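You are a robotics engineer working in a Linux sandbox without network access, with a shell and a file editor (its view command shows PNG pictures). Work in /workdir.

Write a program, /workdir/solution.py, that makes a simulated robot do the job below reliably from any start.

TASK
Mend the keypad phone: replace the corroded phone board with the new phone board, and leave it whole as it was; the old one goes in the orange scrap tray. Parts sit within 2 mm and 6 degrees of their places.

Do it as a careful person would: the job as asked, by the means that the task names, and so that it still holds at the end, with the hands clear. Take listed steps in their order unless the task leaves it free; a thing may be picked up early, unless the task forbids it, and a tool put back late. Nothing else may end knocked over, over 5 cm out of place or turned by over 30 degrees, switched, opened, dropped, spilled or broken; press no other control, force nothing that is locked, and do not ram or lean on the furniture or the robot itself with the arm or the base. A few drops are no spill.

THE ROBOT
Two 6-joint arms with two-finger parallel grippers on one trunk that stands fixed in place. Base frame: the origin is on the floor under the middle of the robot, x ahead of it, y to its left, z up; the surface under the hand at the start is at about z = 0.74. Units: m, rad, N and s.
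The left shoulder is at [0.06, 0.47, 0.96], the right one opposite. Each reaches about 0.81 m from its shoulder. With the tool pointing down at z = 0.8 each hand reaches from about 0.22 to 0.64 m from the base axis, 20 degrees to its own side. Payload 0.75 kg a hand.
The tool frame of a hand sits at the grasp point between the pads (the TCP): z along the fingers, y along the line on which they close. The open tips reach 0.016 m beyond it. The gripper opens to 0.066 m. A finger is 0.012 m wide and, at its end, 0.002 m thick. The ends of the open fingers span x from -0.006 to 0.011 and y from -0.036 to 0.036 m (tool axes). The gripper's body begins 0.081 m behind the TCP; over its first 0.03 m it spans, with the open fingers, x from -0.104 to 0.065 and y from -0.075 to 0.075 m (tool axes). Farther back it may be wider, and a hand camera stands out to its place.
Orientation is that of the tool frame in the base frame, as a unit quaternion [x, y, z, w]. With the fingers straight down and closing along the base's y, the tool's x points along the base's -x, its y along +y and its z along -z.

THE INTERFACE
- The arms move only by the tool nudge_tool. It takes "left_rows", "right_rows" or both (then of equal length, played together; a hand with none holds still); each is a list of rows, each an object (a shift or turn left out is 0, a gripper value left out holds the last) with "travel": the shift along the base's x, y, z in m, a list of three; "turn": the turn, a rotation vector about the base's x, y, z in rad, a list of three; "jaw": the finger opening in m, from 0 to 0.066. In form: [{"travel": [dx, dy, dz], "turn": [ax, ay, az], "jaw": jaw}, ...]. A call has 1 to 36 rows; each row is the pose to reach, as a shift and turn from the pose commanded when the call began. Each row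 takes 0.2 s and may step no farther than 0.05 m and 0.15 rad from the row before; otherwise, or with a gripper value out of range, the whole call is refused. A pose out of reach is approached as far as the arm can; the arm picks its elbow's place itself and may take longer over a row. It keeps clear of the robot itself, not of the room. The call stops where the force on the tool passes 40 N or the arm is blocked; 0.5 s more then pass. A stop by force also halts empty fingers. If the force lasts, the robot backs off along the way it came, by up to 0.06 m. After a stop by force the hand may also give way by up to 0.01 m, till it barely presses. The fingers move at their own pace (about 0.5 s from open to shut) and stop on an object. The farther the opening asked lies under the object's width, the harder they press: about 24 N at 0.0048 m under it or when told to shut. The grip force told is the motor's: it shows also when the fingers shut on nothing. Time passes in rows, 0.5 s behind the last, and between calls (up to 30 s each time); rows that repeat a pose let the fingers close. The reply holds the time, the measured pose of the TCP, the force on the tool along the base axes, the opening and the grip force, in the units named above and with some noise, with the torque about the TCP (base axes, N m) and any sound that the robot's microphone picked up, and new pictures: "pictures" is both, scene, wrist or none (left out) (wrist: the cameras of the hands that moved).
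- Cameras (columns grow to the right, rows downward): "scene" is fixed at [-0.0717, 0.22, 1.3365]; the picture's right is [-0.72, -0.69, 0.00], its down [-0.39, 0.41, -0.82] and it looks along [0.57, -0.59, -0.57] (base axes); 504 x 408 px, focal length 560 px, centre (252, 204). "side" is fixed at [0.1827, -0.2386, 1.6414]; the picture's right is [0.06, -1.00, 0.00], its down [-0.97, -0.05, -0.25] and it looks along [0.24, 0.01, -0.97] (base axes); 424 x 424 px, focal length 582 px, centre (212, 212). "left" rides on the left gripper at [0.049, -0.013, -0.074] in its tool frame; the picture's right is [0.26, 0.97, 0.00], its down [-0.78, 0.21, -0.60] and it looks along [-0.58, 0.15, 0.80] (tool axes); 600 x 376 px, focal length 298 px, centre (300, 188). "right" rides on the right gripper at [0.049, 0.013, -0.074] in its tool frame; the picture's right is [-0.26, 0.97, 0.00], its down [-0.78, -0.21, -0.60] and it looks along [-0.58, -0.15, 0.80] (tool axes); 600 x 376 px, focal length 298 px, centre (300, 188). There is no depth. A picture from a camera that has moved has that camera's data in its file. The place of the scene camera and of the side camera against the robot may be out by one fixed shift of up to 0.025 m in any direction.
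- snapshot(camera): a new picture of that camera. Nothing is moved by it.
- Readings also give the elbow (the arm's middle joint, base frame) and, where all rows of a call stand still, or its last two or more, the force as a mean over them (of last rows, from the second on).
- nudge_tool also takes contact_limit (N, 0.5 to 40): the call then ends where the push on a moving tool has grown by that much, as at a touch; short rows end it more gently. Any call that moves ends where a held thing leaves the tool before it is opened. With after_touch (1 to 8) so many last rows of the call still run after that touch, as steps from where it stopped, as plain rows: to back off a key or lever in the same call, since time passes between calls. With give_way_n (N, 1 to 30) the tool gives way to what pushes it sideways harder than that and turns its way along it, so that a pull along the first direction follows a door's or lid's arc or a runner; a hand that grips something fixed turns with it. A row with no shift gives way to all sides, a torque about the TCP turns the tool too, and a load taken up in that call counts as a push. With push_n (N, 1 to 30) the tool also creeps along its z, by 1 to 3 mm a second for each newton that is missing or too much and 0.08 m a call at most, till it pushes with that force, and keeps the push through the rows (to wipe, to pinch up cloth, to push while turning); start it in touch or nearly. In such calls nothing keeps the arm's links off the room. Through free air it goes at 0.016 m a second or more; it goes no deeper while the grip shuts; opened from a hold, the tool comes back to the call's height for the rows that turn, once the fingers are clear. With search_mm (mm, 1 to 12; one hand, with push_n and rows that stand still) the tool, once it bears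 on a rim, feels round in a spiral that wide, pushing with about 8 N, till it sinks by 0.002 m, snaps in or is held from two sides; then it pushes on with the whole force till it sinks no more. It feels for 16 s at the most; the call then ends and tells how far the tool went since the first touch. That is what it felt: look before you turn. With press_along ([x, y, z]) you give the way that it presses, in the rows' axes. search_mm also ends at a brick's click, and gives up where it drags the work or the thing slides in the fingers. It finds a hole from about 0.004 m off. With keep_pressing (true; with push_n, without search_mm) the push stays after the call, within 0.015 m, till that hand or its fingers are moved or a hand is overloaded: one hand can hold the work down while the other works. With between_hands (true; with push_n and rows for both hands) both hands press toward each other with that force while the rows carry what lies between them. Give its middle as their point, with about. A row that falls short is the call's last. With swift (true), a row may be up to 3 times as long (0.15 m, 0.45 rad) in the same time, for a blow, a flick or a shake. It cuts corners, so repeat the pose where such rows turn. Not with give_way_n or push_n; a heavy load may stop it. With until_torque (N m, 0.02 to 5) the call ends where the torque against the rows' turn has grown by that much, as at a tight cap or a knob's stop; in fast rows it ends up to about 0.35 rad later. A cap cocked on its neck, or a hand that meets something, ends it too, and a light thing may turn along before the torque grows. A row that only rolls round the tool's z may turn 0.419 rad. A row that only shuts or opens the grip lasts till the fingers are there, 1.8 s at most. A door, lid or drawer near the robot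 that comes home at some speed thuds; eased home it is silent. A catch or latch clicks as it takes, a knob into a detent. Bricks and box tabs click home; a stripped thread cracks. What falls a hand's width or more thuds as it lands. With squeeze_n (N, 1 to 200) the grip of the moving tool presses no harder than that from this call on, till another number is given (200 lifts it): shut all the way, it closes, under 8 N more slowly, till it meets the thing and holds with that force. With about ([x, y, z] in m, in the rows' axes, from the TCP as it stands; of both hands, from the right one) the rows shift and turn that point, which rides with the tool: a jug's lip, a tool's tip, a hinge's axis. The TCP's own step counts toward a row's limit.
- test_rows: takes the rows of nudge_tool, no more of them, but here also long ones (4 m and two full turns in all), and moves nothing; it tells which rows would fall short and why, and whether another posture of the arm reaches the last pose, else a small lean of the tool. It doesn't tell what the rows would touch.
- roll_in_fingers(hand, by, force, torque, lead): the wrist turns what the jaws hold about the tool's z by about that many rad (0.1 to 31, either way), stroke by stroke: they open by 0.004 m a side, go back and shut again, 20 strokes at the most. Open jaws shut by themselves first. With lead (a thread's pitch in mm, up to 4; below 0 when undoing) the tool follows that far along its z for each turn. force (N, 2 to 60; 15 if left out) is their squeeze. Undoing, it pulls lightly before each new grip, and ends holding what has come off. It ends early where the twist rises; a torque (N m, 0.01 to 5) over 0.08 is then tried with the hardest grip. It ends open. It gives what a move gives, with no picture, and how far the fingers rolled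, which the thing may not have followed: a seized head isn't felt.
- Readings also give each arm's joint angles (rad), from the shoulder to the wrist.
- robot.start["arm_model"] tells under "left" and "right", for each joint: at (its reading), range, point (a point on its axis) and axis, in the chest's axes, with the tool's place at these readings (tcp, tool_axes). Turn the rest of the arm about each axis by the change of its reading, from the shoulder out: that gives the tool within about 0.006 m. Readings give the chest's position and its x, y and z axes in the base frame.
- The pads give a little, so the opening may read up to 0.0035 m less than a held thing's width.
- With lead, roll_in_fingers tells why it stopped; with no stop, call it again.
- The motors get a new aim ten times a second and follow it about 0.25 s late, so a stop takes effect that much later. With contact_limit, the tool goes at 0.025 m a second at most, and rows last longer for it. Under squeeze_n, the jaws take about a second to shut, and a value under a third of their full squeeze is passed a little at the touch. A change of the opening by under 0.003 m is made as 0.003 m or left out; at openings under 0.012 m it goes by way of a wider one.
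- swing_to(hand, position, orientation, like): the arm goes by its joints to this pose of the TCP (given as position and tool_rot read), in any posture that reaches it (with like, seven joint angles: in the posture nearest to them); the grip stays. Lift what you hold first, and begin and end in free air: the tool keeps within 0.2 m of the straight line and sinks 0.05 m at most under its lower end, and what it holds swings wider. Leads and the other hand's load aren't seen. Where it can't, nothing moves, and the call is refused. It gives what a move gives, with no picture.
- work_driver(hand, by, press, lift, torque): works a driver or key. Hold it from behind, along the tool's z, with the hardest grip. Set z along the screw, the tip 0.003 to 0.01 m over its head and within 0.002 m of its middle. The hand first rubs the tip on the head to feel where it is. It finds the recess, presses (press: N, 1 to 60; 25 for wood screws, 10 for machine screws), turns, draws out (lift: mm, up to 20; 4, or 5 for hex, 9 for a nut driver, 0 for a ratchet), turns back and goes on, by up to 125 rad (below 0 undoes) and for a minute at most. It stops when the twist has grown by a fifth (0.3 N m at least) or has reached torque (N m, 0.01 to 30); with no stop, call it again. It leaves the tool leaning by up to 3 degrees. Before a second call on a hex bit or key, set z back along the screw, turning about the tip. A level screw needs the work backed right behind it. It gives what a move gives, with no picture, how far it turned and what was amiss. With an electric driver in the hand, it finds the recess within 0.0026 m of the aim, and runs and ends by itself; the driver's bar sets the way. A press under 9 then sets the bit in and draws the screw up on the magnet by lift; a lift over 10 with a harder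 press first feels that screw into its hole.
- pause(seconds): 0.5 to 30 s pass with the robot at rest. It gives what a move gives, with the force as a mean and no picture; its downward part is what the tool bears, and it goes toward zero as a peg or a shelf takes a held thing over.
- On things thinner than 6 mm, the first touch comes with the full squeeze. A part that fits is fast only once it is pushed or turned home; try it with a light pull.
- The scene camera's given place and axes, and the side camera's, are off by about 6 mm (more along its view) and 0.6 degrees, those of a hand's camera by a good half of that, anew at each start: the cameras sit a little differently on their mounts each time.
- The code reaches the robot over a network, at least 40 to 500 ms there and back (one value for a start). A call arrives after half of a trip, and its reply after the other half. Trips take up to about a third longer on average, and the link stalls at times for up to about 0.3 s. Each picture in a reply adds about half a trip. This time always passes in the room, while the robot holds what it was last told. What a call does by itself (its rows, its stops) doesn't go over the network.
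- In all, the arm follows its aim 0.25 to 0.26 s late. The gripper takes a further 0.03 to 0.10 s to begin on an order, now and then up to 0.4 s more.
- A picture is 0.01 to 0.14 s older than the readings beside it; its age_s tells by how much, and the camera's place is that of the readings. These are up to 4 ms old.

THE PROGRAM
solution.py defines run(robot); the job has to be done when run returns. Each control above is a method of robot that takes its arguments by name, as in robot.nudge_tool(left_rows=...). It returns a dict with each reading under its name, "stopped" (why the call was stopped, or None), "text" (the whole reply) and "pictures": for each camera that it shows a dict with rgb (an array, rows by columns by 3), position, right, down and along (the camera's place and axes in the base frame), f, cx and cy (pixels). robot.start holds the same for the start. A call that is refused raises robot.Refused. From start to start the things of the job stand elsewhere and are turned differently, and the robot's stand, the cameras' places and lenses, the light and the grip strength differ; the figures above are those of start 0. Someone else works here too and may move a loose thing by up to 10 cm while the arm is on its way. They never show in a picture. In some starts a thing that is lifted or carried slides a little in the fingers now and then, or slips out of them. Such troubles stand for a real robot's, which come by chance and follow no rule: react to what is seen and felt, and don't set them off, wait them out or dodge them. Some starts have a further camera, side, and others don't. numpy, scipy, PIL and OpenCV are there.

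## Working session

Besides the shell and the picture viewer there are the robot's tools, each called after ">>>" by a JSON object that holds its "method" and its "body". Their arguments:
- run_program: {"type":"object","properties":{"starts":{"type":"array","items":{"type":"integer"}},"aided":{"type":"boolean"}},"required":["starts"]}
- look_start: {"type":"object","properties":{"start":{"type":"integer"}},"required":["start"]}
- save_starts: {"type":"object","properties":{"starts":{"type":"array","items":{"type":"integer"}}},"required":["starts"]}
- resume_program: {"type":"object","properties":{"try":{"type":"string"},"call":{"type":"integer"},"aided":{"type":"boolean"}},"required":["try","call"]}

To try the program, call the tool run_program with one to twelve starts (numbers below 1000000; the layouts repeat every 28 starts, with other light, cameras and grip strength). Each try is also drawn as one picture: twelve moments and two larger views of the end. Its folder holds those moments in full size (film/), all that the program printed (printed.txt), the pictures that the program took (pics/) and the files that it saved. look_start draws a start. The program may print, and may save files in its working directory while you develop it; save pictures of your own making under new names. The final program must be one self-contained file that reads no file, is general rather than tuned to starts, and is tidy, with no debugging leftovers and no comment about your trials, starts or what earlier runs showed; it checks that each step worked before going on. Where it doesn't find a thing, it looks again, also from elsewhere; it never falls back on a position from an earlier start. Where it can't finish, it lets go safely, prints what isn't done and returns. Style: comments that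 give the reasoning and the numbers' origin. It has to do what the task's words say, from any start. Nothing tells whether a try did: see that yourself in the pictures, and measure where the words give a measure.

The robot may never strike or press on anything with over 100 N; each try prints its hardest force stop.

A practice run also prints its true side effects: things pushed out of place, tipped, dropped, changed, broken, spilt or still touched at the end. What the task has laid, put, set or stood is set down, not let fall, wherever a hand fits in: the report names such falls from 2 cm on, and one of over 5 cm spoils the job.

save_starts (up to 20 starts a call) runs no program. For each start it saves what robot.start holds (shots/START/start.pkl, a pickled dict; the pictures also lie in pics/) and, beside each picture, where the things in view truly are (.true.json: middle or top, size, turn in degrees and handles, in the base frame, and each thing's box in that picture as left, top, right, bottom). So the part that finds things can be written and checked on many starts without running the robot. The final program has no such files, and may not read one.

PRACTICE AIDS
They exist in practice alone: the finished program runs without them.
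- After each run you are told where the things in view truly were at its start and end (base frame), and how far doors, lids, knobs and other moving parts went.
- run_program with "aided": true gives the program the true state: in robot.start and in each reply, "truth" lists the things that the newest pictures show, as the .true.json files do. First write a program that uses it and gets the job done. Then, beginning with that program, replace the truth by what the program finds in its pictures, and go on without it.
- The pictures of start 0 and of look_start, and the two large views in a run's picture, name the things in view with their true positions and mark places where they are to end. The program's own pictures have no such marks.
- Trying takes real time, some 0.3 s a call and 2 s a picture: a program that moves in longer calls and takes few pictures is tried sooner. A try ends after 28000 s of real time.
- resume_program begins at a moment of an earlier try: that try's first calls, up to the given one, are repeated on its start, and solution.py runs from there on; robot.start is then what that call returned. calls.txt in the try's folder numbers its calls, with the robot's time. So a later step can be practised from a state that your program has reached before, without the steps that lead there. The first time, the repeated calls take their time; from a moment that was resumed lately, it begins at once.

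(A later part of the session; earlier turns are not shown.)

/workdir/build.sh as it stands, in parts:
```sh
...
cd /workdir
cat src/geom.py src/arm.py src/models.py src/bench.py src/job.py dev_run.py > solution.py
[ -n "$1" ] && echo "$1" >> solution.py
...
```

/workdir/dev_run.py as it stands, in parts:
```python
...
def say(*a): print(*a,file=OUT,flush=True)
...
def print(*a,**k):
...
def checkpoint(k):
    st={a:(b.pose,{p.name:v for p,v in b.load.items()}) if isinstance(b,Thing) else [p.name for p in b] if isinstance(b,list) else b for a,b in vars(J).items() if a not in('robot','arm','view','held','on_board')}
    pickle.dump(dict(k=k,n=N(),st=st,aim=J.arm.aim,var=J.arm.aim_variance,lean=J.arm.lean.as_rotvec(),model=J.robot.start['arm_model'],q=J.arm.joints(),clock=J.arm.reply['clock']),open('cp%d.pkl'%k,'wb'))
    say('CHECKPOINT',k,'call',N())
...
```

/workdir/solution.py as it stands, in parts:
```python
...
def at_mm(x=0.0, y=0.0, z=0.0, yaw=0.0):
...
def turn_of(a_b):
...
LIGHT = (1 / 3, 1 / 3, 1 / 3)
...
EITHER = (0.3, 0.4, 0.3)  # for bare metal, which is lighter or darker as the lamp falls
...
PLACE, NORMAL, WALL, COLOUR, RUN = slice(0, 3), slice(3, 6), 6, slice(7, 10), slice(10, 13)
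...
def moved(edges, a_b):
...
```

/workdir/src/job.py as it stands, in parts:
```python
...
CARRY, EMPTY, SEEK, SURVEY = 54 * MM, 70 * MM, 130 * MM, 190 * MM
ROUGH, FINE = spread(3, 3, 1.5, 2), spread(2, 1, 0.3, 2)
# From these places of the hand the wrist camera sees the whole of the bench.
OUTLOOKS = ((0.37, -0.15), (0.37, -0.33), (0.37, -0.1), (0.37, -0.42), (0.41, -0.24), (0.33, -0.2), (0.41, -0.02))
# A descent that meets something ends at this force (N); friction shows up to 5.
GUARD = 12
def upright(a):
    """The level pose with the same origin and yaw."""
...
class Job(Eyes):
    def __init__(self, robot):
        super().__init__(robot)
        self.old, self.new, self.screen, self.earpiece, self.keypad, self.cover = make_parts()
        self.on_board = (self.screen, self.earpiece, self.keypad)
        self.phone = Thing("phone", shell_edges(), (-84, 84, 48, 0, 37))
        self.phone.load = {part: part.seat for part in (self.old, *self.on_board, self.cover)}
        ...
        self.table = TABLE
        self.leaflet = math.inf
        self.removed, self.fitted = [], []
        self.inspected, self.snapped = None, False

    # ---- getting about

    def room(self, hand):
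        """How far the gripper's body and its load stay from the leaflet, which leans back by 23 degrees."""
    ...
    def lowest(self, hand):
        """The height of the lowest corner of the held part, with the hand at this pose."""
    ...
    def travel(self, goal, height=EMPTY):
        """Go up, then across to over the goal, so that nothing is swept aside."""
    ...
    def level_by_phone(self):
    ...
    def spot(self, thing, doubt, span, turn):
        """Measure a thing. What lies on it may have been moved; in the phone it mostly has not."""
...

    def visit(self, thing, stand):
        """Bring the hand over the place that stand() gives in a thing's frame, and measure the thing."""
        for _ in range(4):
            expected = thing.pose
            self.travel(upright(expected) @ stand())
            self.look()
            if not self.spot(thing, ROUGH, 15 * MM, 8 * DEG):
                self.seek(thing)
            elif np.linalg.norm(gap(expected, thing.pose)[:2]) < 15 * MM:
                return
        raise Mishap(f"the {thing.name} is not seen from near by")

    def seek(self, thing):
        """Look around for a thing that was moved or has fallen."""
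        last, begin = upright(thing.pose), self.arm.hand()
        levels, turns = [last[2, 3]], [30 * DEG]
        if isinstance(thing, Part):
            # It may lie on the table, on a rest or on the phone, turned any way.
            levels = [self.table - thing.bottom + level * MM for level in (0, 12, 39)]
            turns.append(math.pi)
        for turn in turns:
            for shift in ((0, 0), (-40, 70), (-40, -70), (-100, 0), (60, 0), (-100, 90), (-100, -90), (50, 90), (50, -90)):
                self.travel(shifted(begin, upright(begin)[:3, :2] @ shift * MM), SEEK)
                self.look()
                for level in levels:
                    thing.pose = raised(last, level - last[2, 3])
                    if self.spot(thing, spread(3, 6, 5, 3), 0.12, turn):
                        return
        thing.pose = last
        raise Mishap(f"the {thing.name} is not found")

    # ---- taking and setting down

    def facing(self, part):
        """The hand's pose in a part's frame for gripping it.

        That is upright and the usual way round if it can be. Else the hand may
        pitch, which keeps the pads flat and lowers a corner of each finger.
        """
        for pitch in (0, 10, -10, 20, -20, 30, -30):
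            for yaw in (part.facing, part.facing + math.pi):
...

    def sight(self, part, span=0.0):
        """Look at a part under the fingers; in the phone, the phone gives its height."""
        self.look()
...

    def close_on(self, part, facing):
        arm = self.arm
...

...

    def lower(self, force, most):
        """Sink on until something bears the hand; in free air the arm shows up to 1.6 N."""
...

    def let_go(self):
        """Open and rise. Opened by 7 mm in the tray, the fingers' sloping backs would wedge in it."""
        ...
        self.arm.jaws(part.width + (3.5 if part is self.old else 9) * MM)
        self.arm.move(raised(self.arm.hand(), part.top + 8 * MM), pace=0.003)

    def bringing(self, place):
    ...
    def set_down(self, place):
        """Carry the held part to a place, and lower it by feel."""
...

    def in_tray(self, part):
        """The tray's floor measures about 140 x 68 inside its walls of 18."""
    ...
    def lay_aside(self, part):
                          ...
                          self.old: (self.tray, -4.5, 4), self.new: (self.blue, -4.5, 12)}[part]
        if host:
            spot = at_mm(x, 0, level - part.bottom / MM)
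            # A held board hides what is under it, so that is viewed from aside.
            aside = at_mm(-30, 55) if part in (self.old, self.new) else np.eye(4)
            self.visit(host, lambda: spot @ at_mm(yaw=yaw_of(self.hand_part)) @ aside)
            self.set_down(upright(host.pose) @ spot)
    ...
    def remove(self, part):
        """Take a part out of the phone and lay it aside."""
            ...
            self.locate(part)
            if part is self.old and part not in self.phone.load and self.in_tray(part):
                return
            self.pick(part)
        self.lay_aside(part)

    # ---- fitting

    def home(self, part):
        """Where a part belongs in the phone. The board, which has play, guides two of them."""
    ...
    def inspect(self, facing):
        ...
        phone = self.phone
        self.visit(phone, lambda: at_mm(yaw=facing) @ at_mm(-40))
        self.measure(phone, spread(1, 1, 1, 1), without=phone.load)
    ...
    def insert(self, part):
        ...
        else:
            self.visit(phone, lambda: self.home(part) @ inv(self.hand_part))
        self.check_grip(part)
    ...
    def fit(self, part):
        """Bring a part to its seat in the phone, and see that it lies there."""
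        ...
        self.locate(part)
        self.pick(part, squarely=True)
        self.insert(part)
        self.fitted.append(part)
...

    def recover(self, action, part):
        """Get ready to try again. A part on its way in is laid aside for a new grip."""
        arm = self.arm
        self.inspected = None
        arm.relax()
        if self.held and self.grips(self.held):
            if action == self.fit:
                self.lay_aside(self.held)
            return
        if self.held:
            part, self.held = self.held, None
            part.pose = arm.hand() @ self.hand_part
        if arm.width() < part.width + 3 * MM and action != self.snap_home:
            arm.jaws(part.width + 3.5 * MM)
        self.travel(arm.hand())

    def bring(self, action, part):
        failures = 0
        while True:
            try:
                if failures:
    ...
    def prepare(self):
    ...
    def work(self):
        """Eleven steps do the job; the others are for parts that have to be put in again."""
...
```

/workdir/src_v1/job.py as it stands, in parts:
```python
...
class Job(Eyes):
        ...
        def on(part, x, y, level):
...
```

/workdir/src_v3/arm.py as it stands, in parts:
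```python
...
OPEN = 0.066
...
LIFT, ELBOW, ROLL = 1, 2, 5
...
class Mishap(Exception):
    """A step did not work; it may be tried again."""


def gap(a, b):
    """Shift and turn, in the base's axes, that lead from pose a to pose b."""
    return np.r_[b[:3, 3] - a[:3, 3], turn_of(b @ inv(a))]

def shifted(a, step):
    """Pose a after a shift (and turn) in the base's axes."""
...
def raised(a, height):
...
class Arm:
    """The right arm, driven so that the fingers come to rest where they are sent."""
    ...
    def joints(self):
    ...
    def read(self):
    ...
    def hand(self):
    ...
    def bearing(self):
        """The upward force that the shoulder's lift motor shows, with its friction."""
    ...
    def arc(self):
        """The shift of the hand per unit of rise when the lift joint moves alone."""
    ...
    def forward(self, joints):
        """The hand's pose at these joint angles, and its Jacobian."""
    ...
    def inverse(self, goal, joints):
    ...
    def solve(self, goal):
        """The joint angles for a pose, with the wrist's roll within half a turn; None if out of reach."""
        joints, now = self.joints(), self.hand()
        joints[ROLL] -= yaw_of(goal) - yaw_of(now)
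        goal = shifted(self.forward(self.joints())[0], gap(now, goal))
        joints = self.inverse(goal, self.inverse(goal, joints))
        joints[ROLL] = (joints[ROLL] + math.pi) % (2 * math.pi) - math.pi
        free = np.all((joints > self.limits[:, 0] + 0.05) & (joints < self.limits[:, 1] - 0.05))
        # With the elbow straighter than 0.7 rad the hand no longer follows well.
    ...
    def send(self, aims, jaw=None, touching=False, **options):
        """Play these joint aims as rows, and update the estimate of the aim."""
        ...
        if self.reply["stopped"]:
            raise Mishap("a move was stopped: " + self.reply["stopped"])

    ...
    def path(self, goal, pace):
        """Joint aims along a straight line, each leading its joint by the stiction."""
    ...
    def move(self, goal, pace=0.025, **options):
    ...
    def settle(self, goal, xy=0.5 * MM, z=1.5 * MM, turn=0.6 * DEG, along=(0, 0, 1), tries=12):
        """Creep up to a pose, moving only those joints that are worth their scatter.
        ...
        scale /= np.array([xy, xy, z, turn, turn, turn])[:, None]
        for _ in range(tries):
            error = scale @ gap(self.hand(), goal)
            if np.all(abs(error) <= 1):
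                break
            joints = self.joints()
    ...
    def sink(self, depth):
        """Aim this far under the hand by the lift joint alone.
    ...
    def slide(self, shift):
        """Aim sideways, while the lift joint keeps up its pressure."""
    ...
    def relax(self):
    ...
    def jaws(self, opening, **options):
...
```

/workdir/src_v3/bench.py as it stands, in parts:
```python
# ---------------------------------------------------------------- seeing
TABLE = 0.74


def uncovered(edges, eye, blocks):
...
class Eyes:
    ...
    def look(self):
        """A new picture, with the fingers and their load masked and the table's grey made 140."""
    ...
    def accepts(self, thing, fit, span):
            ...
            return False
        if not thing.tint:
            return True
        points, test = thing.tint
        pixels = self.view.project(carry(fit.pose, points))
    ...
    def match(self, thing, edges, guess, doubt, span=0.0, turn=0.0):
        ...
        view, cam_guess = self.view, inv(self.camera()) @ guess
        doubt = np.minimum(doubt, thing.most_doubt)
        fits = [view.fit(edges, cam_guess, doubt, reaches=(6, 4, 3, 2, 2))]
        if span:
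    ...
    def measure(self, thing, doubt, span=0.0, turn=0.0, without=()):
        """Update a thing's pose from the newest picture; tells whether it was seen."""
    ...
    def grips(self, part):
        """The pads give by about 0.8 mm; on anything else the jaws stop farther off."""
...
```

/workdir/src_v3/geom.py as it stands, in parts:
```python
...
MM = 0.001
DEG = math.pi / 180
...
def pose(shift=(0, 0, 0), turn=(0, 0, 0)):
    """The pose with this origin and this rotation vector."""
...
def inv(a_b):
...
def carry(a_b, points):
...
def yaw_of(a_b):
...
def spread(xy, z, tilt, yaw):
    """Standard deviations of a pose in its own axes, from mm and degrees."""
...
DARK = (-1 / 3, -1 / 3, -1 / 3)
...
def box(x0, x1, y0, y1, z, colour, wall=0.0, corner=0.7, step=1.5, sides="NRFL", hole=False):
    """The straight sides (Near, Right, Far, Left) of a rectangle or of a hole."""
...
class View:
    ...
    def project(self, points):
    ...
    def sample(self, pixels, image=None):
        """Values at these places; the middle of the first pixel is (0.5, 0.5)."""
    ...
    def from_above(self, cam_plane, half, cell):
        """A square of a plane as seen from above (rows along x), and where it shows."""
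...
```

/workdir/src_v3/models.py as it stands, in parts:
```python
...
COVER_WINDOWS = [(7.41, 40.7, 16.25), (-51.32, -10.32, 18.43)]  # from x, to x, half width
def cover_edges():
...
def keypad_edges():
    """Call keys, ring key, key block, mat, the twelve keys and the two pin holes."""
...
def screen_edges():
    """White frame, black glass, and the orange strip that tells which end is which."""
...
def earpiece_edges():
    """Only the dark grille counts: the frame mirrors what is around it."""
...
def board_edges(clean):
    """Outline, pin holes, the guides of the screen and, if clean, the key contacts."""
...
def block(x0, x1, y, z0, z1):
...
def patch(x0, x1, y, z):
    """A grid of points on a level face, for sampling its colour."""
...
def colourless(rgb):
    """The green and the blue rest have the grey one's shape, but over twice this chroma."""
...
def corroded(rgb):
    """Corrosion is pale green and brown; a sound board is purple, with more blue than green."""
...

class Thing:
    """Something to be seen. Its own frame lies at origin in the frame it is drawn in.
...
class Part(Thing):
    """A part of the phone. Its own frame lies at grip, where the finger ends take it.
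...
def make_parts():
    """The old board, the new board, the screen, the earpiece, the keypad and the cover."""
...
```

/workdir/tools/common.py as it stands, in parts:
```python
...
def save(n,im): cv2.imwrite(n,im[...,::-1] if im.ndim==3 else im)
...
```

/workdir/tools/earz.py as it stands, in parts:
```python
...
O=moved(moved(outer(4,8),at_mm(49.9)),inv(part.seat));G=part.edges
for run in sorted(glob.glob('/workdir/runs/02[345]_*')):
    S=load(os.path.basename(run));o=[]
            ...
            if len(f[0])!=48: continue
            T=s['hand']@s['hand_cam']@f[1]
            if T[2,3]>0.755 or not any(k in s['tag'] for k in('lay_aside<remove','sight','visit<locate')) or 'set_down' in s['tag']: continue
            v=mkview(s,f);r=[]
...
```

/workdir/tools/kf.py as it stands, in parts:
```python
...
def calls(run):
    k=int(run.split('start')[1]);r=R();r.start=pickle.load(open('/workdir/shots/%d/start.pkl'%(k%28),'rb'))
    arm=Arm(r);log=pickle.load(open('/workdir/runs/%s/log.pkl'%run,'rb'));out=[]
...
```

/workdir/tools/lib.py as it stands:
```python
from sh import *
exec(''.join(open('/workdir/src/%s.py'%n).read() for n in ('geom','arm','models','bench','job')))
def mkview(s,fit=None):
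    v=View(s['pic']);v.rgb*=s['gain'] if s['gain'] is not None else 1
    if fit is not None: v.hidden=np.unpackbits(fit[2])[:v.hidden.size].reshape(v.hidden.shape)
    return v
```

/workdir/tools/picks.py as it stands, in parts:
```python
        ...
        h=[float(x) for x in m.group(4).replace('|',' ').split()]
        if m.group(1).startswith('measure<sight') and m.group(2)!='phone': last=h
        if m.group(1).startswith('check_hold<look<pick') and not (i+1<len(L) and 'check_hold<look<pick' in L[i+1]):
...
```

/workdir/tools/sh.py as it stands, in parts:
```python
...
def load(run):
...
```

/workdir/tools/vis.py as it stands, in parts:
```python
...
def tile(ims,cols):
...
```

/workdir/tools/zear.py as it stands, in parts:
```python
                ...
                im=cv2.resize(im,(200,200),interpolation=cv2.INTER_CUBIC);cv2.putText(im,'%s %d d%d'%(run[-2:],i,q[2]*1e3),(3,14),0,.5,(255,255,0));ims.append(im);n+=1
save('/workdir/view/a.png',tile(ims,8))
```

```bash
cd /workdir && for s in 0 2 6 8 13 16; do echo "== $s"; awk '/DROP/{p=1} /STEP/{p=0} p' runs/025_start$s/out.txt | grep 'DROP\|#.*\(seek\|visit\|sight\)\|PRINT' | grep -v 'grey rest\|stopped\|check_hold' | sed 's/ sd \[.*//; s/-\?\b0\.0\b/0/g; s/measure<//; s/spot<//; s/ d \[[^]]*\]//' | awk '/DROP/{n=0} n++<8' | cut -c1-100; done | grep -v "seek.*BAD"
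```

```text
== 0
DROP keypad 0.028126950447309937
  #13 c81 visit keypad 81 0.29 BAD hand [14.6 3.8 10.5|5.1 -0.1 -2.1]
  #14 c84 seek keypad 234 0.90  hand [-15.3 -54.9 86.8|-0.2 0.1 -1.0]
  #15 c87 visit keypad 288 0.99  hand [0.8 0.2 27.2|-0.3 -0.5 -0.3]
  #16 c89 sight<pick keypad 293 0.99  hand [0.2 0.1 9.6|0.2 -0.2 -0.3]
  #17 c107 sight<close_on keypad 289 0.99  hand [-0.1 -0.4 0.2|0.3 0 0]
DROP screen 0.032317832903535876
  #31 c211 visit screen 58 0.30 BAD hand [2.5 -1.7 23.2|0.8 -0.5 -0.6]
  #32 c214 seek screen 135 0.82  hand [12.5 -52.2 107.9|-8.5 6.4 3.2]
  #33 c217 visit screen 164 0.89  hand [-5.0 7.3 27.2|-5.8 0.4 -3.0]
  #34 c219 sight<pick screen 116 0.61  hand [0.3 1.9 10.8|0.2 -0.2 0.2]
  #35 c235 sight<close_on screen 96 0.52 BAD hand [-1.1 -0.9 -2.1|-0.1 -0.5 0.3]
PRINT c235 the screen is not seen under the fingers
== 2
DROP keypad 0.016991061475785076
  #13 c63 visit keypad 71 0.27 BAD hand [10.5 7.5 4.2|1.4 -1.4 0.6]
  #14 c66 seek keypad 231 0.91  hand [-11.4 -59.3 85.5|-0.6 4.0 0.3]
  #15 c69 visit keypad 283 0.98  hand [0.8 0.7 24.6|-0.3 4.1 -0.2]
  #16 c71 sight<pick keypad 291 0.98  hand [0.8 1.1 9.8|0.5 0 0]
  #17 c77 sight<close_on keypad 287 0.98  hand [-0.3 0 0|0.1 0 -0.1]
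DROP screen 0.0063377844907098035
  #31 c172 visit screen 57 0.30 BAD hand [11.0 -3.5 15.5|0.4 0.1 -0.3]
  #32 c175 seek screen 163 0.99  hand [-9.0 -57.3 83.0|3.5 -2.7 0.1]
  #33 c178 visit screen 191 1.00  hand [-1.8 -3.4 27.3|2.9 -2.2 0.3]
  #34 c180 sight<pick screen 167 0.87  hand [-0.6 -0.3 9.0|-0.1 -0.2 0.1]
  #35 c189 sight<close_on screen 166 0.87  hand [0 0.4 -0.1|-0.1 0 0.1]
== 6
DROP keypad 0.018966894105741157
  #16 c114 visit keypad 85 0.29 BAD hand [14.3 1.9 10.9|-0.2 -1.2 1.0]
  #17 c117 seek keypad 222 0.91  hand [-12.3 -59.5 87.1|-0.2 4.4 -0.1]
  #18 c120 visit keypad 283 1.00  hand [0.9 -0.9 24.6|-0.8 3.8 -0.3]
  #19 c122 sight<pick keypad 294 0.99  hand [-0.5 0.6 9.3|-0.1 0.1 0.3]
  #20 c128 sight<close_on keypad 285 0.98  hand [-0.1 0.3 0|0 -0.3 0]
DROP screen 0.01585298229823592
  #33 c210 visit screen 53 0.35 BAD hand [-7.7 16.4 12.9|0.6 -0.8 2.8]
  #34 c213 seek screen 182 0.95  hand [2.9 8.4 129.9|0.5 -0.2 3.3]
  #35 c216 visit screen 191 1.00  hand [-0.5 -1.3 67.5|0.3 0.1 -0.1]
  #36 c218 sight<pick screen 166 0.87  hand [0.9 1.3 10.7|-0.2 0 0]
  #37 c242 visit screen 191 1.00  hand [-0.7 -2.0 66.3|-0.1 0.2 0.2]
  #38 c244 sight<pick screen 167 0.87  hand [0.1 -1.5 10.5|0.2 0.2 -0.3]
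  #39 c264 visit screen 191 1.00  hand [0.3 -1.0 68.5|0.2 -0.1 0.4]
== 8
DROP keypad 0.04355749881500693
  #13 c75 visit keypad 85 0.33 BAD hand [9.3 -13.3 12.8|-1.6 -0.6 0.2]
  #14 c78 seek keypad 242 0.87  hand [-14.7 18.8 121.5|-18.4 0.8 -0.5]
  #15 c81 visit keypad 231 0.83  hand [0 19.0 57.7|-18.7 0.3 0.1]
  #16 c83 sight<pick keypad 126 0.45 BAD hand [-2.4 5.0 8.1|0.1 1.3 0.1]
PRINT c83 the keypad is not seen under the fingers
  #17 c88 visit keypad 233 0.84  hand [0.4 19.8 55.7|-18.9 -1.3 1.1]
DROP screen 0.04032112611243818
  #35 c238 visit screen 54 0.30 BAD hand [2.8 3.4 13.8|0 -1.7 -0.3]
== 13
DROP keypad 0.03340917602390081
  #13 c73 visit keypad 53 0.21 BAD hand [15.0 -7.5 9.3|-0.5 0 0]
  #14 c76 seek keypad 218 0.89  hand [-13.3 -67.8 89.5|-0.7 0.8 2.1]
  #15 c79 visit keypad 270 0.97  hand [0 -2.0 26.4|-1.0 0.2 -0.9]
  #16 c81 sight<pick keypad 290 0.98  hand [0.3 -0.5 10.3|-0.1 -0.1 -0.3]
  #17 c88 sight<close_on keypad 284 0.98  hand [-0.2 -0.1 0.1|0.3 -0.4 0.1]
DROP screen 0.031562582410326265
  #30 c171 visit screen 55 0.29 BAD hand [5.8 -1.0 19.7|-0.2 0.1 0.3]
  #31 c174 seek screen 136 0.82  hand [10.1 -56.2 111.0|-9.8 7.0 3.1]
  #32 c177 visit screen 167 0.88  hand [-4.2 5.9 27.4|-7.7 1.5 -3.8]
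  #33 c179 sight<pick screen 114 0.60 BAD hand [-2.5 1.2 9.8|0.1 -0.3 -0.4]
PRINT c179 the screen is not seen under the fingers
  #34 c184 visit screen 180 0.94  hand [-0.3 1.5 26.5|-4.7 -0.2 0.2]
== 16
DROP keypad 0.03299019015001306
  #17 c83 visit keypad 72 0.25 BAD hand [17.1 0.4 8.2|2.8 -0.8 0.2]
  #18 c86 seek keypad 231 0.90  hand [-14.4 -68.1 86.2|-0.6 3.8 -0.5]
  #19 c89 visit keypad 283 0.98  hand [-1.3 1.0 25.5|-1.0 4.4 -0.2]
  #20 c91 sight<pick keypad 292 0.99  hand [1.4 0.4 9.6|0 0.3 -0.2]
  #21 c106 sight<close_on keypad 284 0.99  hand [0.5 0 0.2|0.3 -0.5 -0.1]
DROP screen 0.02658919543548992
  #39 c250 visit screen 66 0.35 BAD hand [-14.8 1.8 19.8|0.6 0.3 0]
  #40 c253 seek screen 148 0.90  hand [0.7 -51.6 103.7|-6.9 2.2 0.5]
  #41 c256 visit screen 184 0.98  hand [-8.3 4.3 28.3|-3.5 -0.4 -1.3]
  #42 c258 sight<pick screen 137 0.72  hand [0.7 0.9 12.0|0.1 -0.1 0.4]
  #43 c276 sight<close_on screen 143 0.75  hand [-0.4 -0.7 0.7|0.1 0 0.2]
  #44 c286 sight<close_on screen 142 0.74  hand [-0.2 -0.3 -0.1|0.5 -0.5 -0.2]
```

```bash
cd /workdir/tools && cat > reach.py <<'EOF'
from lib import *
import pickle,types
for st,hx in ((0,.445),(16,.495)):
    start=pickle.load(open('/workdir/shots/%d/start.pkl'%st,'rb'))
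    a=Arm(types.SimpleNamespace(start=start))
    if st==0: print(a.limits.round(2).tolist())
    for yaw in (90,-90):
      for y in (-10,-100,60):
        o=[]
        for tilt,z in ((32,3),(0,3),(-42,4),(-60,38),(-70,45)):
            goal=pose((hx-.16,-.245+y*MM,.74+z*MM),(0,0,yaw*DEG))@pose(turn=(0,tilt*DEG,0))
            # walk there
            j=a.joints();j[ROLL]-=yaw*DEG-yaw_of(a.hand())
            g0=pose(goal[:3,3],(0,0,yaw*DEG));j=a.inverse(g0,a.inverse(g0,j))
            for u in np.linspace(0,1,8): j=a.inverse(g0@pose(turn=(0,u*tilt*DEG,0)),j)
            o.append('%d:%s%s'%(tilt,j[2:].round(1).tolist(),'' if a.solve(goal) is not None else 'X'))
        print(st,yaw,y,*o)
# table edge
for run,i in (('024_start14',20),('025_start16',1),('025_start0',1)):
    s=load(run)[i];v=mkview(s);cam=s['hand']@s['hand_cam']
    im,sh=v.from_above(inv(cam)@pose((.33,-.27,.74)),150,1*MM)
    im=np.ascontiguousarray(im[::-1,::-1].clip(0,255).astype(np.uint8))
    for x in range(200,481,20): cv2.putText(im,'-%d'%x,(0,int(150-(x-330))+4),0,.35,(255,0,0))
    globals().setdefault('ims',[]).append(cv2.resize(im,None,fx=1.5,fy=1.5))
save('/workdir/view/a.png',tile(ims,3))
EOF
python3 reach.py
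```

```text
[[-3.05, 3.05], [-1.82, 1.22], [0.03, 3.11], [-3.05, 3.05], [-1.83, 2.2], [-3.05, 3.05]]
0 90 -10 32:[1.9, -0.3, 1.1, -0.4] 0:[2.2, -0.0, 0.5, -0.8] -42:[2.5, 1.7, 0.7, -2.9]X -60:[2.5, 1.7, 1.0, -3.1]X -70:[2.5, 1.6, 1.2, -3.2]X
0 90 -100 32:[2.2, -0.5, 0.9, -0.4] 0:[2.5, -0.0, 0.4, -1.1] -42:[2.6, 1.3, 0.8, -2.9]X -60:[2.5, 1.3, 1.1, -3.0]X -70:[2.5, 1.2, 1.2, -3.1]X
0 90 60 32:[1.6, -0.3, 1.3, -0.4] 0:[2.0, -0.0, 0.6, -0.7] -42:[2.4, 1.9, 0.6, -2.8]X -60:[2.5, 1.9, 1.0, -3.0]X -70:[2.5, 1.9, 1.2, -3.1]X
0 -90 -10 32:[2.5, 1.6, 0.5, 0.5]X 0:[2.3, 0.0, 0.5, 2.3] -42:[1.8, -0.4, 1.3, 2.8] -60:[1.6, -0.4, 1.7, 2.8] -70:[1.5, -0.5, 1.9, 2.8]
0 -90 -100 32:[2.6, 1.3, 0.6, 0.4]X 0:[2.5, 0.0, 0.4, 2.1] -42:[2.1, -0.5, 1.1, 2.8] -60:[1.9, -0.5, 1.5, 2.9] -70:[1.9, -0.6, 1.6, 2.9]
0 -90 60 32:[2.4, 1.6, 0.4, 0.7]X 0:[2.1, 0.0, 0.6, 2.5] -42:[1.5, -0.3, 1.5, 2.8] -60:[1.2, -0.4, 1.9, 2.8] -70:[1.1, -0.5, 2.1, 2.7]
16 90 -10 32:[1.7, -0.4, 1.2, -0.5] 0:[2.1, -0.0, 0.6, -0.9] -42:[2.3, 1.5, 0.7, -2.7]X -60:[2.4, 1.5, 1.0, -2.9]X -70:[2.3, 1.6, 1.2, -3.0]X
16 90 -100 32:[2.0, -0.5, 1.0, -0.5] 0:[2.3, -0.0, 0.5, -1.1] -42:[2.4, 1.2, 0.8, -2.8]X -60:[2.3, 1.2, 1.1, -2.9]X -70:[2.3, 1.2, 1.3, -3.0]X
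16 90 60 32:[1.5, -0.3, 1.3, -0.5] 0:[1.9, -0.0, 0.7, -0.8] -42:[2.2, 1.6, 0.6, -2.6]X -60:[2.3, 1.8, 1.0, -2.8]X -70:[2.3, 1.8, 1.2, -3.0]X
16 -90 -10 32:[2.3, 1.3, 0.5, 0.7]X 0:[2.1, 0.0, 0.6, 2.2] -42:[1.6, -0.4, 1.4, 2.7] -60:[1.4, -0.5, 1.7, 2.7] -70:[1.3, -0.6, 1.9, 2.7]
16 -90 -100 32:[2.4, 1.1, 0.6, 0.6]X 0:[2.3, 0.0, 0.5, 2.0] -42:[2.0, -0.5, 1.2, 2.7] -60:[1.8, -0.6, 1.5, 2.8] -70:[1.7, -0.7, 1.7, 2.8]
16 -90 60 32:[2.2, 1.3, 0.5, 0.9]X 0:[1.9, 0.0, 0.7, 2.4] -42:[1.3, -0.4, 1.5, 2.7] -60:[1.1, -0.5, 1.9, 2.7] -70:[0.9, -0.6, 2.1, 2.6]X
```

View /workdir/view/a.png

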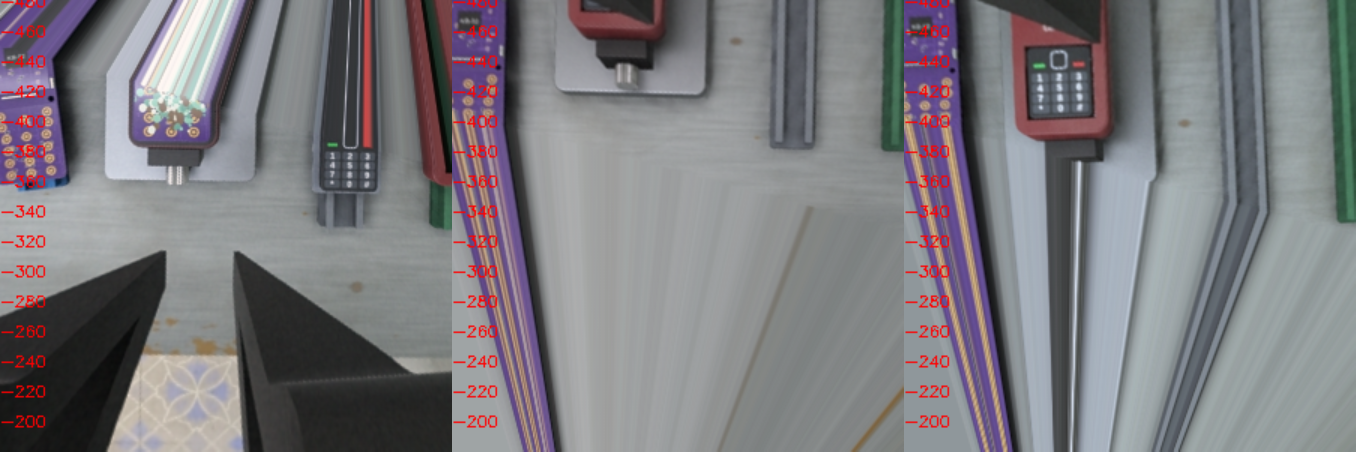

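```bash
cd /workdir
grep -h ' settle ' runs/02[234]*/out.txt | awk '{print $NF}' | sort -n | tail -8 | tr '\n' ' '
cd tools && cat > ring.py <<'EOF'
from lib import *
import glob,os
part=make_parts()[3]
P=carry(inv(part.seat),box(-3,3,-6.6,6.6,44.6,DARK,corner=0,step=.6)[:,:3]+(49.9*MM,0,0));Q=carry(inv(part.seat),patch(48.5,51.3,5,44.6))
print(len(P))
for run in sorted(glob.glob('/workdir/runs/02[345]_*')):
    S=load(os.path.basename(run));o=[]
    for i,s in enumerate(S):
        for f in s['fits']:
            if len(f[0])!=48 or 'check_hold' in s['tag']: continue
            v=mkview(s,f);g=v.fit(part.edges,f[1],spread(.1,.1,.1,.1),reaches=(2,))
            if g.share<.84 or not any(k in s['tag'] for k in('seek','visit<locate')): continue
            a=v.sample(v.project(carry(f[1],P))[None])[0];b=v.sample(v.project(carry(f[1],Q))[None])[0]
            o.append('%d:%.2f,%.1f'%(i,np.median(np.ptp(a,axis=1)/a.max(1)),np.percentile(a.mean(1),20)/np.median(b.mean(1))))
    print(os.path.basename(run)[-7:],' '.join(o[:14]))
EOF
python3 ring.py
```

```text
1.8 1.8 1.8 1.9 1.9 1.9 1.9 2.2 64
start10 16:0.06,4.9 55:0.06,4.4
_start5 15:0.03,5.1 69:0.03,5.0
_start6 15:0.08,5.0 55:0.08,4.5
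_start7 19:0.09,4.7 56:0.09,4.6 60:0.09,3.7 61:0.06,4.6
_start8 16:0.08,4.2 98:0.08,4.0
_start9 15:0.04,3.2 56:0.04,2.9
start11 16:0.08,4.8 59:0.08,4.4 98:0.08,4.6
start12 16:0.07,4.3 70:0.07,4.0
start13 16:0.07,4.3 56:0.07,4.0
start14 15:0.04,4.6 20:0.38,1.3 24:0.39,1.3 27:0.16,1.6 29:0.50,2.0 31:0.17,1.4 33:0.49,1.6 34:0.15,1.2 37:0.14,1.5 39:0.14,1.6 41:0.16,1.6 43:0.18,1.5 45:0.48,1.8 46:0.14,1.2
start15 16:0.05,5.0 56:0.05,4.3
start16 15:0.04,4.8 60:0.04,4.3
start17 15:0.06,4.7 56:0.06,4.4
start18 17:0.06,4.8 62:0.06,4.3
_start0 21:0.08,4.7
start13 21:0.06,4.3
start16 25:0.04,4.3
_start2 21:0.06,4.8
_start6 24:0.08,5.1
_start8 24:0.08,4.4
```

```bash
cd /workdir && python3 - <<'EOF'
def sub(p,a,b,n=1):
    s=open(p).read();assert s.count(a)>=1,(p,a);assert n==0 or s.count(a)==n,(p,a,s.count(a));open(p,'w').write(s.replace(a,b))
A,B,M,J='src/arm.py','src/bench.py','src/models.py','src/job.py'
# ---- arm
sub(A,'''    """A step did not work; it may be tried again."""
''','''    """A step did not work; it may be tried again."""


class Blocked(Mishap):
    """Something is in the way of the fingers."""
''')
sub(A,'''            raise Mishap("a move was stopped: " + self.reply["stopped"])''','''            raise Blocked("a move was " + self.reply["stopped"])''')
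sub(A,'''        for _ in range(tries):
            error = scale''','''        for _ in range(tries):
            if self.bearing() > 6:
                raise Blocked("the hand bears on something")
            error = scale''')
sub(A,'''        joints, now = self.joints(), self.hand()
        joints[ROLL] -= yaw_of(goal) - yaw_of(now)
        goal = shifted(self.forward(self.joints())[0], gap(now, goal))
        joints = self.inverse(goal, self.inverse(goal, joints))
''','''        joints, now = self.joints(), self.hand()
        joints[ROLL] -= yaw_of(goal) - yaw_of(now)
        begin, goal = self.forward(joints)[0], shifted(self.forward(self.joints())[0], gap(now, goal))
        for share in (0.25, 0.5, 0.75, 1, 1):
            joints = self.inverse(shifted(begin, share * gap(begin, goal)), joints)
''')
# ---- bench
sub(B,'''        if not thing.tint:
            return True
''','''        if not thing.tint or span < WIDE:
            return True
        if span > 0.05 and isinstance(thing, Part) and fit.hits < 0.45 * len(thing.edges):
            return False
''')
sub(B,'''TABLE = 0.74
''','''TABLE = 0.74
WIDE = 10 * MM  # from this span on, a search may meet other things than the one it is for
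''')
sub(B,'''        doubt = np.minimum(doubt, thing.most_doubt)
''','''        if thing.small:
            # It does not show its tilt, and its size gives its height only to about 5 mm.
            doubt = np.r_[doubt[:2], (20 if span >= WIDE else 0.05) * MM, 0.1 * DEG, 0.1 * DEG, doubt[5]]
''')
sub(B,'''        if not thing.tint or span < WIDE:
            return True
        if span > 0.05 and isinstance(thing, Part) and fit.hits < 0.45 * len(thing.edges):
            return False
''','''        if span > 0.05 and isinstance(thing, Part) and fit.hits < 0.45 * len(thing.edges):
            return False
        if not thing.tint or span < WIDE:
            return True
''')
# ---- models
s=open(M).read();i=s.index('class Thing:')
s=s[:i]+'''def framed(rgb):
    """Half of the points lie on the earpiece's frame, which is 3 to 5 times as light as its grille."""
    dark, light = np.percentile(rgb.mean(1), (25, 62))
    return light > 2.3 * dark


def plain(rgb):
    """The backs of the parts are of one light grey."""
    low, high = np.percentile(rgb.mean(1), (5, 95))
    return colourless(rgb) and low > max(0.7 * high, 70)


class Thing:
    """Something to be seen. Its own frame lies at origin in the frame it is drawn in.

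    tint: points and a test of their colours, for things that share their shape.
    """

    def __init__(self, name, edges, extent, origin=(0, 0, 0), tint=None):
        self.name = name
        self.seat = at_mm(*origin)
        self.edges = moved(edges, inv(self.seat))
        self.corners = carry(inv(self.seat), block(*extent))
        self.bottom, self.top = self.corners[:, 2].min(), self.corners[:, 2].max()
        self.small = np.ptp(self.corners, axis=0).max() < 20 * MM
        self.tint = tint and (carry(inv(self.seat), tint[0]), tint[1])
        self.pose = None
        self.least_share = 0.66  # right fits agree in 0.8 to 1 of their points, wrong ones in under 0.6
        self.load = {}  # the parts that lie on it, lowest first, and where


class Part(Thing):
    """A part of the phone. Its own frame lies at grip, where the finger ends take it.

    holds: the usual grip, then others for where a fall has left no room for it. Each is
    a shift along x and y (mm), the jaws' turn (degrees) and what they meet (mm).
    squeeze: how hard the jaws hold (N).
    guides: how far above its seat the part meets its pins, tabs or rim (mm).
    proud: how high its highest corner may read over its seat (mm). Seated parts
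    read up to 1 mm, the cover 1.9; caught on a guide they read 0.6 more at least.
    slack: how much lower the finger ends may reach before they land on something (mm).
    facing: the hand's turn against the part. With half a turn, the 0.104 m of
    the gripper's body point to the robot, clear of the leaflet behind the work.
    """

    def __init__(self, name, edges, extent, grip, holds, squeeze, guides=0, proud=0, slack=0, facing=0, tint=None):
        super().__init__(name, edges, extent, grip, tint)
        self.guides, self.proud, self.slack = np.array([guides, proud, slack]) * MM
        self.holds, self.squeeze, self.facing = holds, squeeze, facing
        self.windows = []
        self.tumbled = []  # the same part as it looks when it lies on another face
        self.use_hold(0)

    def use_hold(self, number):
        self.hold_number = number
        x, y, turn, width = self.holds[number % len(self.holds)]
        self.hold, self.width = at_mm(x, y, yaw=turn * DEG), width * MM


def blank(name, length, width, height, bevel=0.0):
    """A part that lies with a blank face up. Each side of the face gets 20 points, so all four have to show."""
    x, y = length / 2 - bevel, width / 2 - bevel
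    edges = [box(-x, x, -y, y, height, EITHER, corner=0.2 * min(x, y), step=(2 * half - 0.4 * min(x, y)) / 20, sides=sides)
             for half, sides in ((y, "NF"), (x, "RL"))]
    holds = [(0, 0, 0, width)] + [(0, side * (width / 2 - 8), 90, length) for side in (0, 1, -1)]
    part = Part(name, np.vstack(edges), (-length / 2, length / 2, width / 2, 0, height), (0, 0, 2.8), holds, 10,
                tint=(patch(-0.7 * x, 0.7 * x, 0.7 * y, height), plain))
    part.least_share = 0.8
    return part


def make_parts():
    """The old board, the new board, the screen, the earpiece, the keypad and the cover."""
    boards = [Part(name, board_edges(clean), (-54.3, 55.7, 21.5, 36, 41), grip=(-4.5, 0, 36.5),
                   holds=[(x, 0, 0, 43) for x in (0, -25, 30)], squeeze=24, guides=4.5, proud=1.7, slack=2,
                   facing=math.pi, tint=(patch(6, 38, 14, 39), lambda rgb, clean=clean: corroded(rgb) != clean))
              for name, clean in (("old board", False), ("new board", True))]
    screen = Part("screen", screen_edges(), (0.8, 42.8, 19, 39, 44.4), grip=(21.8, 0, 40.6),
                  holds=[(0, 0, 0, 38)] + [(0, y, 90, 42) for y in (0, 11, -11)],
                  squeeze=15, guides=1.5, proud=1.2, slack=2.1, facing=math.pi)
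    screen.least_share = 0.6  # the lamp's glare on the glass hides up to a quarter of the points
    screen.tumbled = [blank("overturned screen", 42, 38, 5.4)]
    frame = box(46.9, 52.9, -6.6, 6.6, 44.6, LIGHT, corner=0, step=0.19)[:, PLACE]
    earpiece = Part("earpiece", earpiece_edges(), (45.9, 53.9, 8, 39, 44.6), grip=(50.7, 0, 41.8),
                    holds=[(0, 0, 0, 16), (-0.8, 0, 90, 8)], squeeze=10, guides=2, proud=1.2, slack=1.6,
                    facing=math.pi, tint=(np.r_[frame, patch(48.5, 51.3, 5, 44.6)], framed))
    earpiece.least_share = 0.85  # the grille's long sides alone make 0.75 of its points, and any dark stripe has those
    earpiece.tumbled = [blank("overturned earpiece", 8, 16, 5.6, 0.5), blank("tipped earpiece", 5.6, 16, 8, 0.5)]
    keypad = Part("keypad", keypad_edges(), (-52.8, -1.2, 21.5, 39, 46.6), grip=(-29, 0, 42.9),
                  holds=[(0, 0, 0, 34.8)] + [(-1.85, y, 90, 38.5) for y in (0, 9, -9)],
                  squeeze=15, guides=3, proud=1.4, slack=1.6)
    keypad.tumbled = [blank("overturned keypad", 51.6, 43, 7.6)]
    cover = Part("front cover", cover_edges(), (-59.5, 59.5, 25.9, 34.2, 46.6), grip=(0, 0, 39.5),
                 holds=[(x, 0, 0, 51.8) for x in (0, -25, 25)], squeeze=24, guides=3, proud=2.3, slack=4)
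    cover.windows = [carry(inv(cover.seat), block(*window, 44.6, 46.6)) for window in COVER_WINDOWS]
    return *boards, screen, earpiece, keypad, cover
'''
open(M,'w').write(s)
# ---- job
s=open(J).read()
i=s.index('    def visit(self');j=s.index('    def sight(self')
s=s[:i]+'''    def visit(self, thing, stand):
        """Bring the hand to the place that stand gives in a thing's frame, and measure the thing.

        Gives the thing or, if it has tumbled, the form in which it lies.
        """
        form = thing
        for _ in range(5):
            expected = form.pose
            self.travel(upright(expected) @ stand(form))
            self.look()
            if not self.spot(form, LOOSE if self.stray and isinstance(form, Part) else ROUGH, 15 * MM, 8 * DEG):
                form = self.seek(thing)
            elif np.linalg.norm(gap(expected, form.pose)[:2]) < 15 * MM:
                return form
        raise Mishap(f"the {thing.name} is not seen from near by")

    def seek(self, thing):
        """Look around for a thing that was moved or has fallen; gives the form in which it lies."""
        last, begin = upright(thing.pose), upright(self.arm.hand())
        if isinstance(thing, Part):
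            self.arm.jaws(OPEN)
            rounds = [([thing], 30 * DEG, AROUND[:3]), ([thing, *thing.tumbled], math.pi, AROUND)]
        else:
            rounds = [([thing], 30 * DEG, AROUND)]
        for forms, turn, shifts in rounds:
            for shift in shifts:
                self.travel(begin @ at_mm(*shift), SEEK)
                self.look()
                for form in forms:
                    # A part may lie on the table, on a rest or on the phone.
                    for level in (0, 12, 39) if isinstance(form, Part) else (0,):
                        form.pose = raised(last, self.table + level * MM - form.bottom - last[2, 3])
                        if self.spot(form, LOOSE if isinstance(form, Part) else spread(3, 6, 2, 3), 0.12, turn):
                            return form
        thing.pose = last
        raise Mishap(f"the {thing.name} is not found")

    # ---- taking and setting down

    def facing(self, part):
        """The hand's pose in a part's frame for gripping it.

        That is upright and the usual way round if it can be. Else the hand may
        pitch, which keeps the pads flat and lowers a corner of each finger.
        """
        facings = [part.hold @ at_mm(z=3.5 * abs(pitch) * DEG, yaw=yaw) @ pose(turn=(0, pitch * DEG, 0))
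                   for pitch in (0, 10, -10, 20, -20, 30, -30) for yaw in (part.facing, part.facing + math.pi)]
        for facing in sorted(facings, key=lambda facing: -min((part.pose @ facing)[2, 2], math.cos(15 * DEG))):
            goal = part.pose @ facing
            if self.arm.solve(raised(goal, 20 * MM)) is not None and self.room(goal) > 0:
                return facing
        part.use_hold(part.hold_number + 1)
        raise Mishap(f"the {part.name} lies where the hand cannot take it")

    def locate(self, part):
        """Bring the empty hand over a part, wherever it is now, and see that it lies face up."""
        phone = self.phone
        if part in phone.load:
            part.pose = phone.pose @ phone.load[part]
            self.visit(phone, lambda _: phone.load[part] @ self.facing(part))
            self.level_by_phone()
            part.pose = phone.pose @ phone.load[part]
            if self.measure(part, FINE, 3 * MM, 5 * DEG):
                return
            del phone.load[part]
        for _ in range(5):
            form = self.visit(part, self.facing)
            if form is part:
                return
            self.stray = part
            self.pick(form, self.facing(form))
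            self.set_down(self.open_place(form))
            part.pose = form.pose
            part.pose = self.turn_over(form)
        raise Mishap(f"the {part.name} cannot be turned face up")

'''+s[j:]
open(J,'w').write(s)
sub(J,'''ROUGH, FINE = spread(3, 3, 1.5, 2), spread(2, 1, 0.3, 2)
''','''LOOSE, ROUGH, FINE = spread(3, 6, 8, 3), spread(3, 3, 1.5, 2), spread(2, 1, 0.3, 2)
''')
sub(J,'''# A descent that meets''','''# From these shifts of the hand (mm) it sees what lies within 0.12 m.
AROUND = ((0, 0), (-40, 70), (-40, -70), (-100, 0), (60, 0), (-100, 90), (-100, -90), (50, 90), (50, -90))
# A descent that meets''')
sub(J,'''        self.inspected, self.snapped = None, False
''','''        self.inspected, self.snapped = None, False
        self.stray = None  # a part that has fallen and is not yet back on its rest
''')
s=open(J).read()
i=s.index('    def close_on(self');j=s.index('    def lower(self')
s=s[:i]+'''    def feel_under(self, part):
        """A small part has its height felt: the open fingers sink past it, to what it lies on."""
        arm = self.arm
        arm.settle(shifted(arm.hand(), np.r_[-arm.arc()[:2] * (part.bottom - 4 * MM), 0]), xy=1 * MM, tries=3)
        arm.sink(3 * MM)
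        self.lower(2.2, 18 * MM)
        floor = carry(arm.hand(), block(-4.75, 4.75, arm.width() / MM / 2, 0, 0))[:, 2].min()
        arm.move(raised(arm.hand(), 5 * MM), pace=0.003)
        part.pose = raised(part.pose, floor - part.bottom - part.pose[2, 3])
        self.sight(part, 6 * MM)

    def close_on(self, part, facing):
        arm = self.arm
        for _ in range(5):
            arm.settle(part.pose @ facing, xy=0.6 * MM, z=0.35 * MM)
            arm.relax()
            self.sight(part)
            if np.all(abs(gap(arm.hand(), part.pose @ facing)[:3]) < (1.2 * MM, 0.7 * MM, 0.5 * MM)):
                break
        arm.jaws(0, squeeze_n=part.squeeze)
        if not self.grips(part):
            raise Blocked(f"the fingers did not close on the {part.name}")
        self.held, self.hand_part = part, inv(arm.hand()) @ part.pose

    def grip(self, part, facing):
        """Come down on a part that the hand is over, and close the fingers on it."""
        arm, hover = self.arm, part.top + 4 * MM
        arm.move(part.pose @ facing @ pose((0, 0, hover + 2 * MM)), jaw=part.width + 9 * MM, pace=0.01, contact_limit=GUARD)
        self.sight(part, 3 * MM)
        arm.settle(part.pose @ facing @ pose((0, 0, hover)), xy=1 * MM)
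        if part.small and part not in self.phone.load:
            self.feel_under(part)
        arm.move(part.pose @ facing @ at_mm(z=1.5), pace=0.003)
        self.close_on(part, facing)

    def pick(self, part, facing, squarely=False):
        """Grip a part and lift it off its guides. If the fingers find no room, the next try is with another hold."""
        arm = self.arm
        try:
            self.grip(part, facing)
        except Blocked:
            if part not in self.phone.load:
                part.use_hold(part.hold_number + 1)
            raise
        for _ in range(3 * squarely):
            # Met by one finger first, a part rocks on its rails; let go, it lies flat again.
            lying = part.pose
            self.look()
            if abs(turn_of(inv(lying) @ part.pose)[0]) < 1.3 * DEG:
                break
            part.pose, self.held = lying, None
            arm.jaws(part.width + 6 * MM)
            self.sight(part, 3 * MM)
            self.close_on(part, facing)
        self.draw_out(part)
        start = arm.hand()
        for height in (4 * MM, 8 * MM):
            arm.move(raised(start, height), pace=0.002)
        for host in (self.phone, self.green, self.grey, self.blue):
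            host.load.pop(part, None)

    def draw_out(self, part):
        """The shell stands free over the holder's plate, so a fallen part may lie partly under it."""
        x, y, z = carry(inv(self.phone.pose) @ part.pose, part.corners).T / MM
        if z.max() < 26 and x.min() < 70 and x.max() > -70 and abs(y).min() < 30:
            way = self.phone.pose[:3, 1] * np.sign(y.mean()) * (32 - abs(y).min()) * MM
            self.arm.move(raised(shifted(self.arm.hand(), way), 2 * MM), pace=0.004)

'''+s[j:]
open(J,'w').write(s)
sub(J,'''        self.arm.move(raised(self.arm.hand(), part.top + 8 * MM), pace=0.003)
''','''        part.use_hold(0)
        self.arm.move(raised(self.arm.hand(), part.top + 8 * MM), pace=0.003)
''')
sub(J,'''    def in_tray(self''','''    def open_place(self, part):
        """A place on the bare strip along the table's front, whose edge is 0.2 m from the phone's middle.

        The part comes to lie across it, the way round that keeps the hand's camera on the left.
        """
        along = self.hand_part[0, 0] > 0 or abs(self.hand_part[0, 0]) < 0.5
        return upright(self.phone.pose) @ at_mm(-145, -60, -part.bottom / MM, yaw=(-90 if along else 90) * DEG)

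    def turn_over(self, form):
        """Tip a part that lies in the open place to the left; gives about where it then lies.

        It is gripped with the hand pitched one way and set on its edge with the hand
        pitched the other; the gripper's body then just clears the things on the bench.
        Those 76 degrees tip the earpiece. A flat part is leant on over its edge, turning in the light grip.
        """
        arm = self.arm
        across = upright(self.phone.pose) @ at_mm(yaw=-90 * DEG)
        turn = at_mm(yaw=0 if (inv(across) @ form.pose)[0, 0] > 0 else math.pi)
        end = max(carry(inv(turn), form.corners)[:, 0].max() / MM - 7, 0)
        facing = turn @ at_mm(end, 0, form.bottom / MM + 3.5) @ pose(turn=(0, 32 * DEG, 0))
        self.visit(form, lambda _: turn)
        arm.move(raised(form.pose @ facing, 30 * MM))
        self.look()
        self.spot(form, ROUGH, 15 * MM, 8 * DEG)
        self.grip(form, facing)
        floor, goal = self.lowest(arm.hand()), upright(arm.hand()) @ pose(turn=(0, -44 * DEG, 0))
        goal = raised(goal, floor - self.lowest(goal))
        arm.move(raised(arm.hand(), goal[2, 3] + 12 * MM - arm.hand()[2, 3]), pace=0.01)
        arm.move(raised(goal, 10 * MM))
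        arm.move(raised(goal, 4 * MM), pace=0.003)
        arm.sink(2 * MM)
        self.lower(2.2, 20 * MM)
        stands = arm.hand()[2, 3] - floor
        for _ in range(round(stands / (12 * MM))):
            arm.send([arm.aim], touching=True, squeeze_n=3)
            arm.slide(-across[:3, 0] * 8 * MM)
        self.let_go()
        arm.move(raised(arm.hand(), 20 * MM))
        arm.move(raised(upright(arm.hand()), 20 * MM))
        return shifted(upright(arm.hand()), np.r_[-across[:2, 0] * stands / 2, floor + 3 * MM - arm.hand()[2, 3]])

    def in_tray(self''')
sub(J,"self.visit(host, lambda: spot @ at_mm(yaw=yaw_of(self.hand_part)) @ aside)","self.visit(host, lambda _: spot @ at_mm(yaw=-yaw_of(self.hand_part)) @ aside)")
sub(J,'''        if host:
            host.load[part] = inv(upright(host.pose)) @ part.pose
''','''        if host:
            host.load[part] = inv(upright(host.pose)) @ part.pose
        self.stray = None
''')
sub(J,'''            if part is self.old and part not in self.phone.load and self.in_tray(part):
                return
            self.pick(part)
''','''            if part is self.old and part not in self.phone.load and self.in_tray(part):
                self.stray = None
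                return
            self.pick(part, self.facing(part))
            self.look()
''')
sub(J,"self.visit(phone, lambda: at_mm(yaw=facing) @ at_mm(-40))","self.visit(phone, lambda _: at_mm(yaw=facing) @ at_mm(-40))")
sub(J,"self.visit(phone, lambda: self.home(part) @ inv(self.hand_part))","self.visit(phone, lambda _: self.home(part) @ inv(self.hand_part))")
sub(J,'''        self.pick(part, squarely=True)
''','''        self.pick(part, self.facing(part), squarely=True)
        self.look()
''')
s=open(J).read()
i=s.index('    def recover(self');j=s.index('    def bring(self')
s=s[:i]+'''    def recover(self, action, part):
        """Get ready to try again. A part on its way in goes back to its rest for a new grip."""
        arm = self.arm
        self.inspected = None
        arm.relax()
        if self.held and not self.grips(self.held):
            print(f"the {part.name} has slipped out of the fingers")
            part.pose, self.stray, self.held = arm.hand() @ self.hand_part, part, None
            part.use_hold(0)
        if self.held in part.tumbled:
            self.set_down(self.open_place(self.held))
            part.pose = arm.hand()
        if not self.held:
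            if action != self.snap_home:
                arm.jaws(max(arm.width(), min(arm.width(), part.width) + 3.5 * MM))
            self.travel(upright(arm.hand()))
        if action == self.fit and (self.held or self.stray):
            self.remove(part)

'''+s[j:]
open(J,'w').write(s)
EOF
sed -i "s/if a not in('robot','arm','view','held','on_board')/if a not in('robot','arm','view','held','on_board','stray')/" dev_run.py
cat > dev_x.py <<'EOF'
def w_work(s):
    s.prepare()
    for part in (s.earpiece,s.screen,s.keypad):
        try:
            say('STEP',99,part.name)
            s.locate(part);s.pick(part,s.facing(part));s.look()
            s.set_down(s.open_place(part))
            P=s.turn_over(part)
            for sh in ((0,0),(-40,30),(40,-30)):
                s.travel(upright(P)@at_mm(*sh));s.look()
            s.travel(upright(P),SEEK);s.look()
            s.arm.move(raised(upright(P),12*MM));s.look()
        except Mishap as e: print(e);s.held=None
        break
Job.work=w_work
EOF
./build.sh; cat dev_x.py >> solution.py; grep CHECKPOINT runs/024_start13/out.txt | tr '\n' ' '
```

```text
CHECKPOINT 0 call 8 CHECKPOINT 1 call 56 CHECKPOINT 2 call 87 CHECKPOINT 3 call 119 CHECKPOINT 4 call 149 CHECKPOINT 5 call 185 CHECKPOINT 6 call 234 CHECKPOINT 7 call 281 CHECKPOINT 8 call 315 CHECKPOINT 9 call 356 CHECKPOINT 10 call 414 
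```

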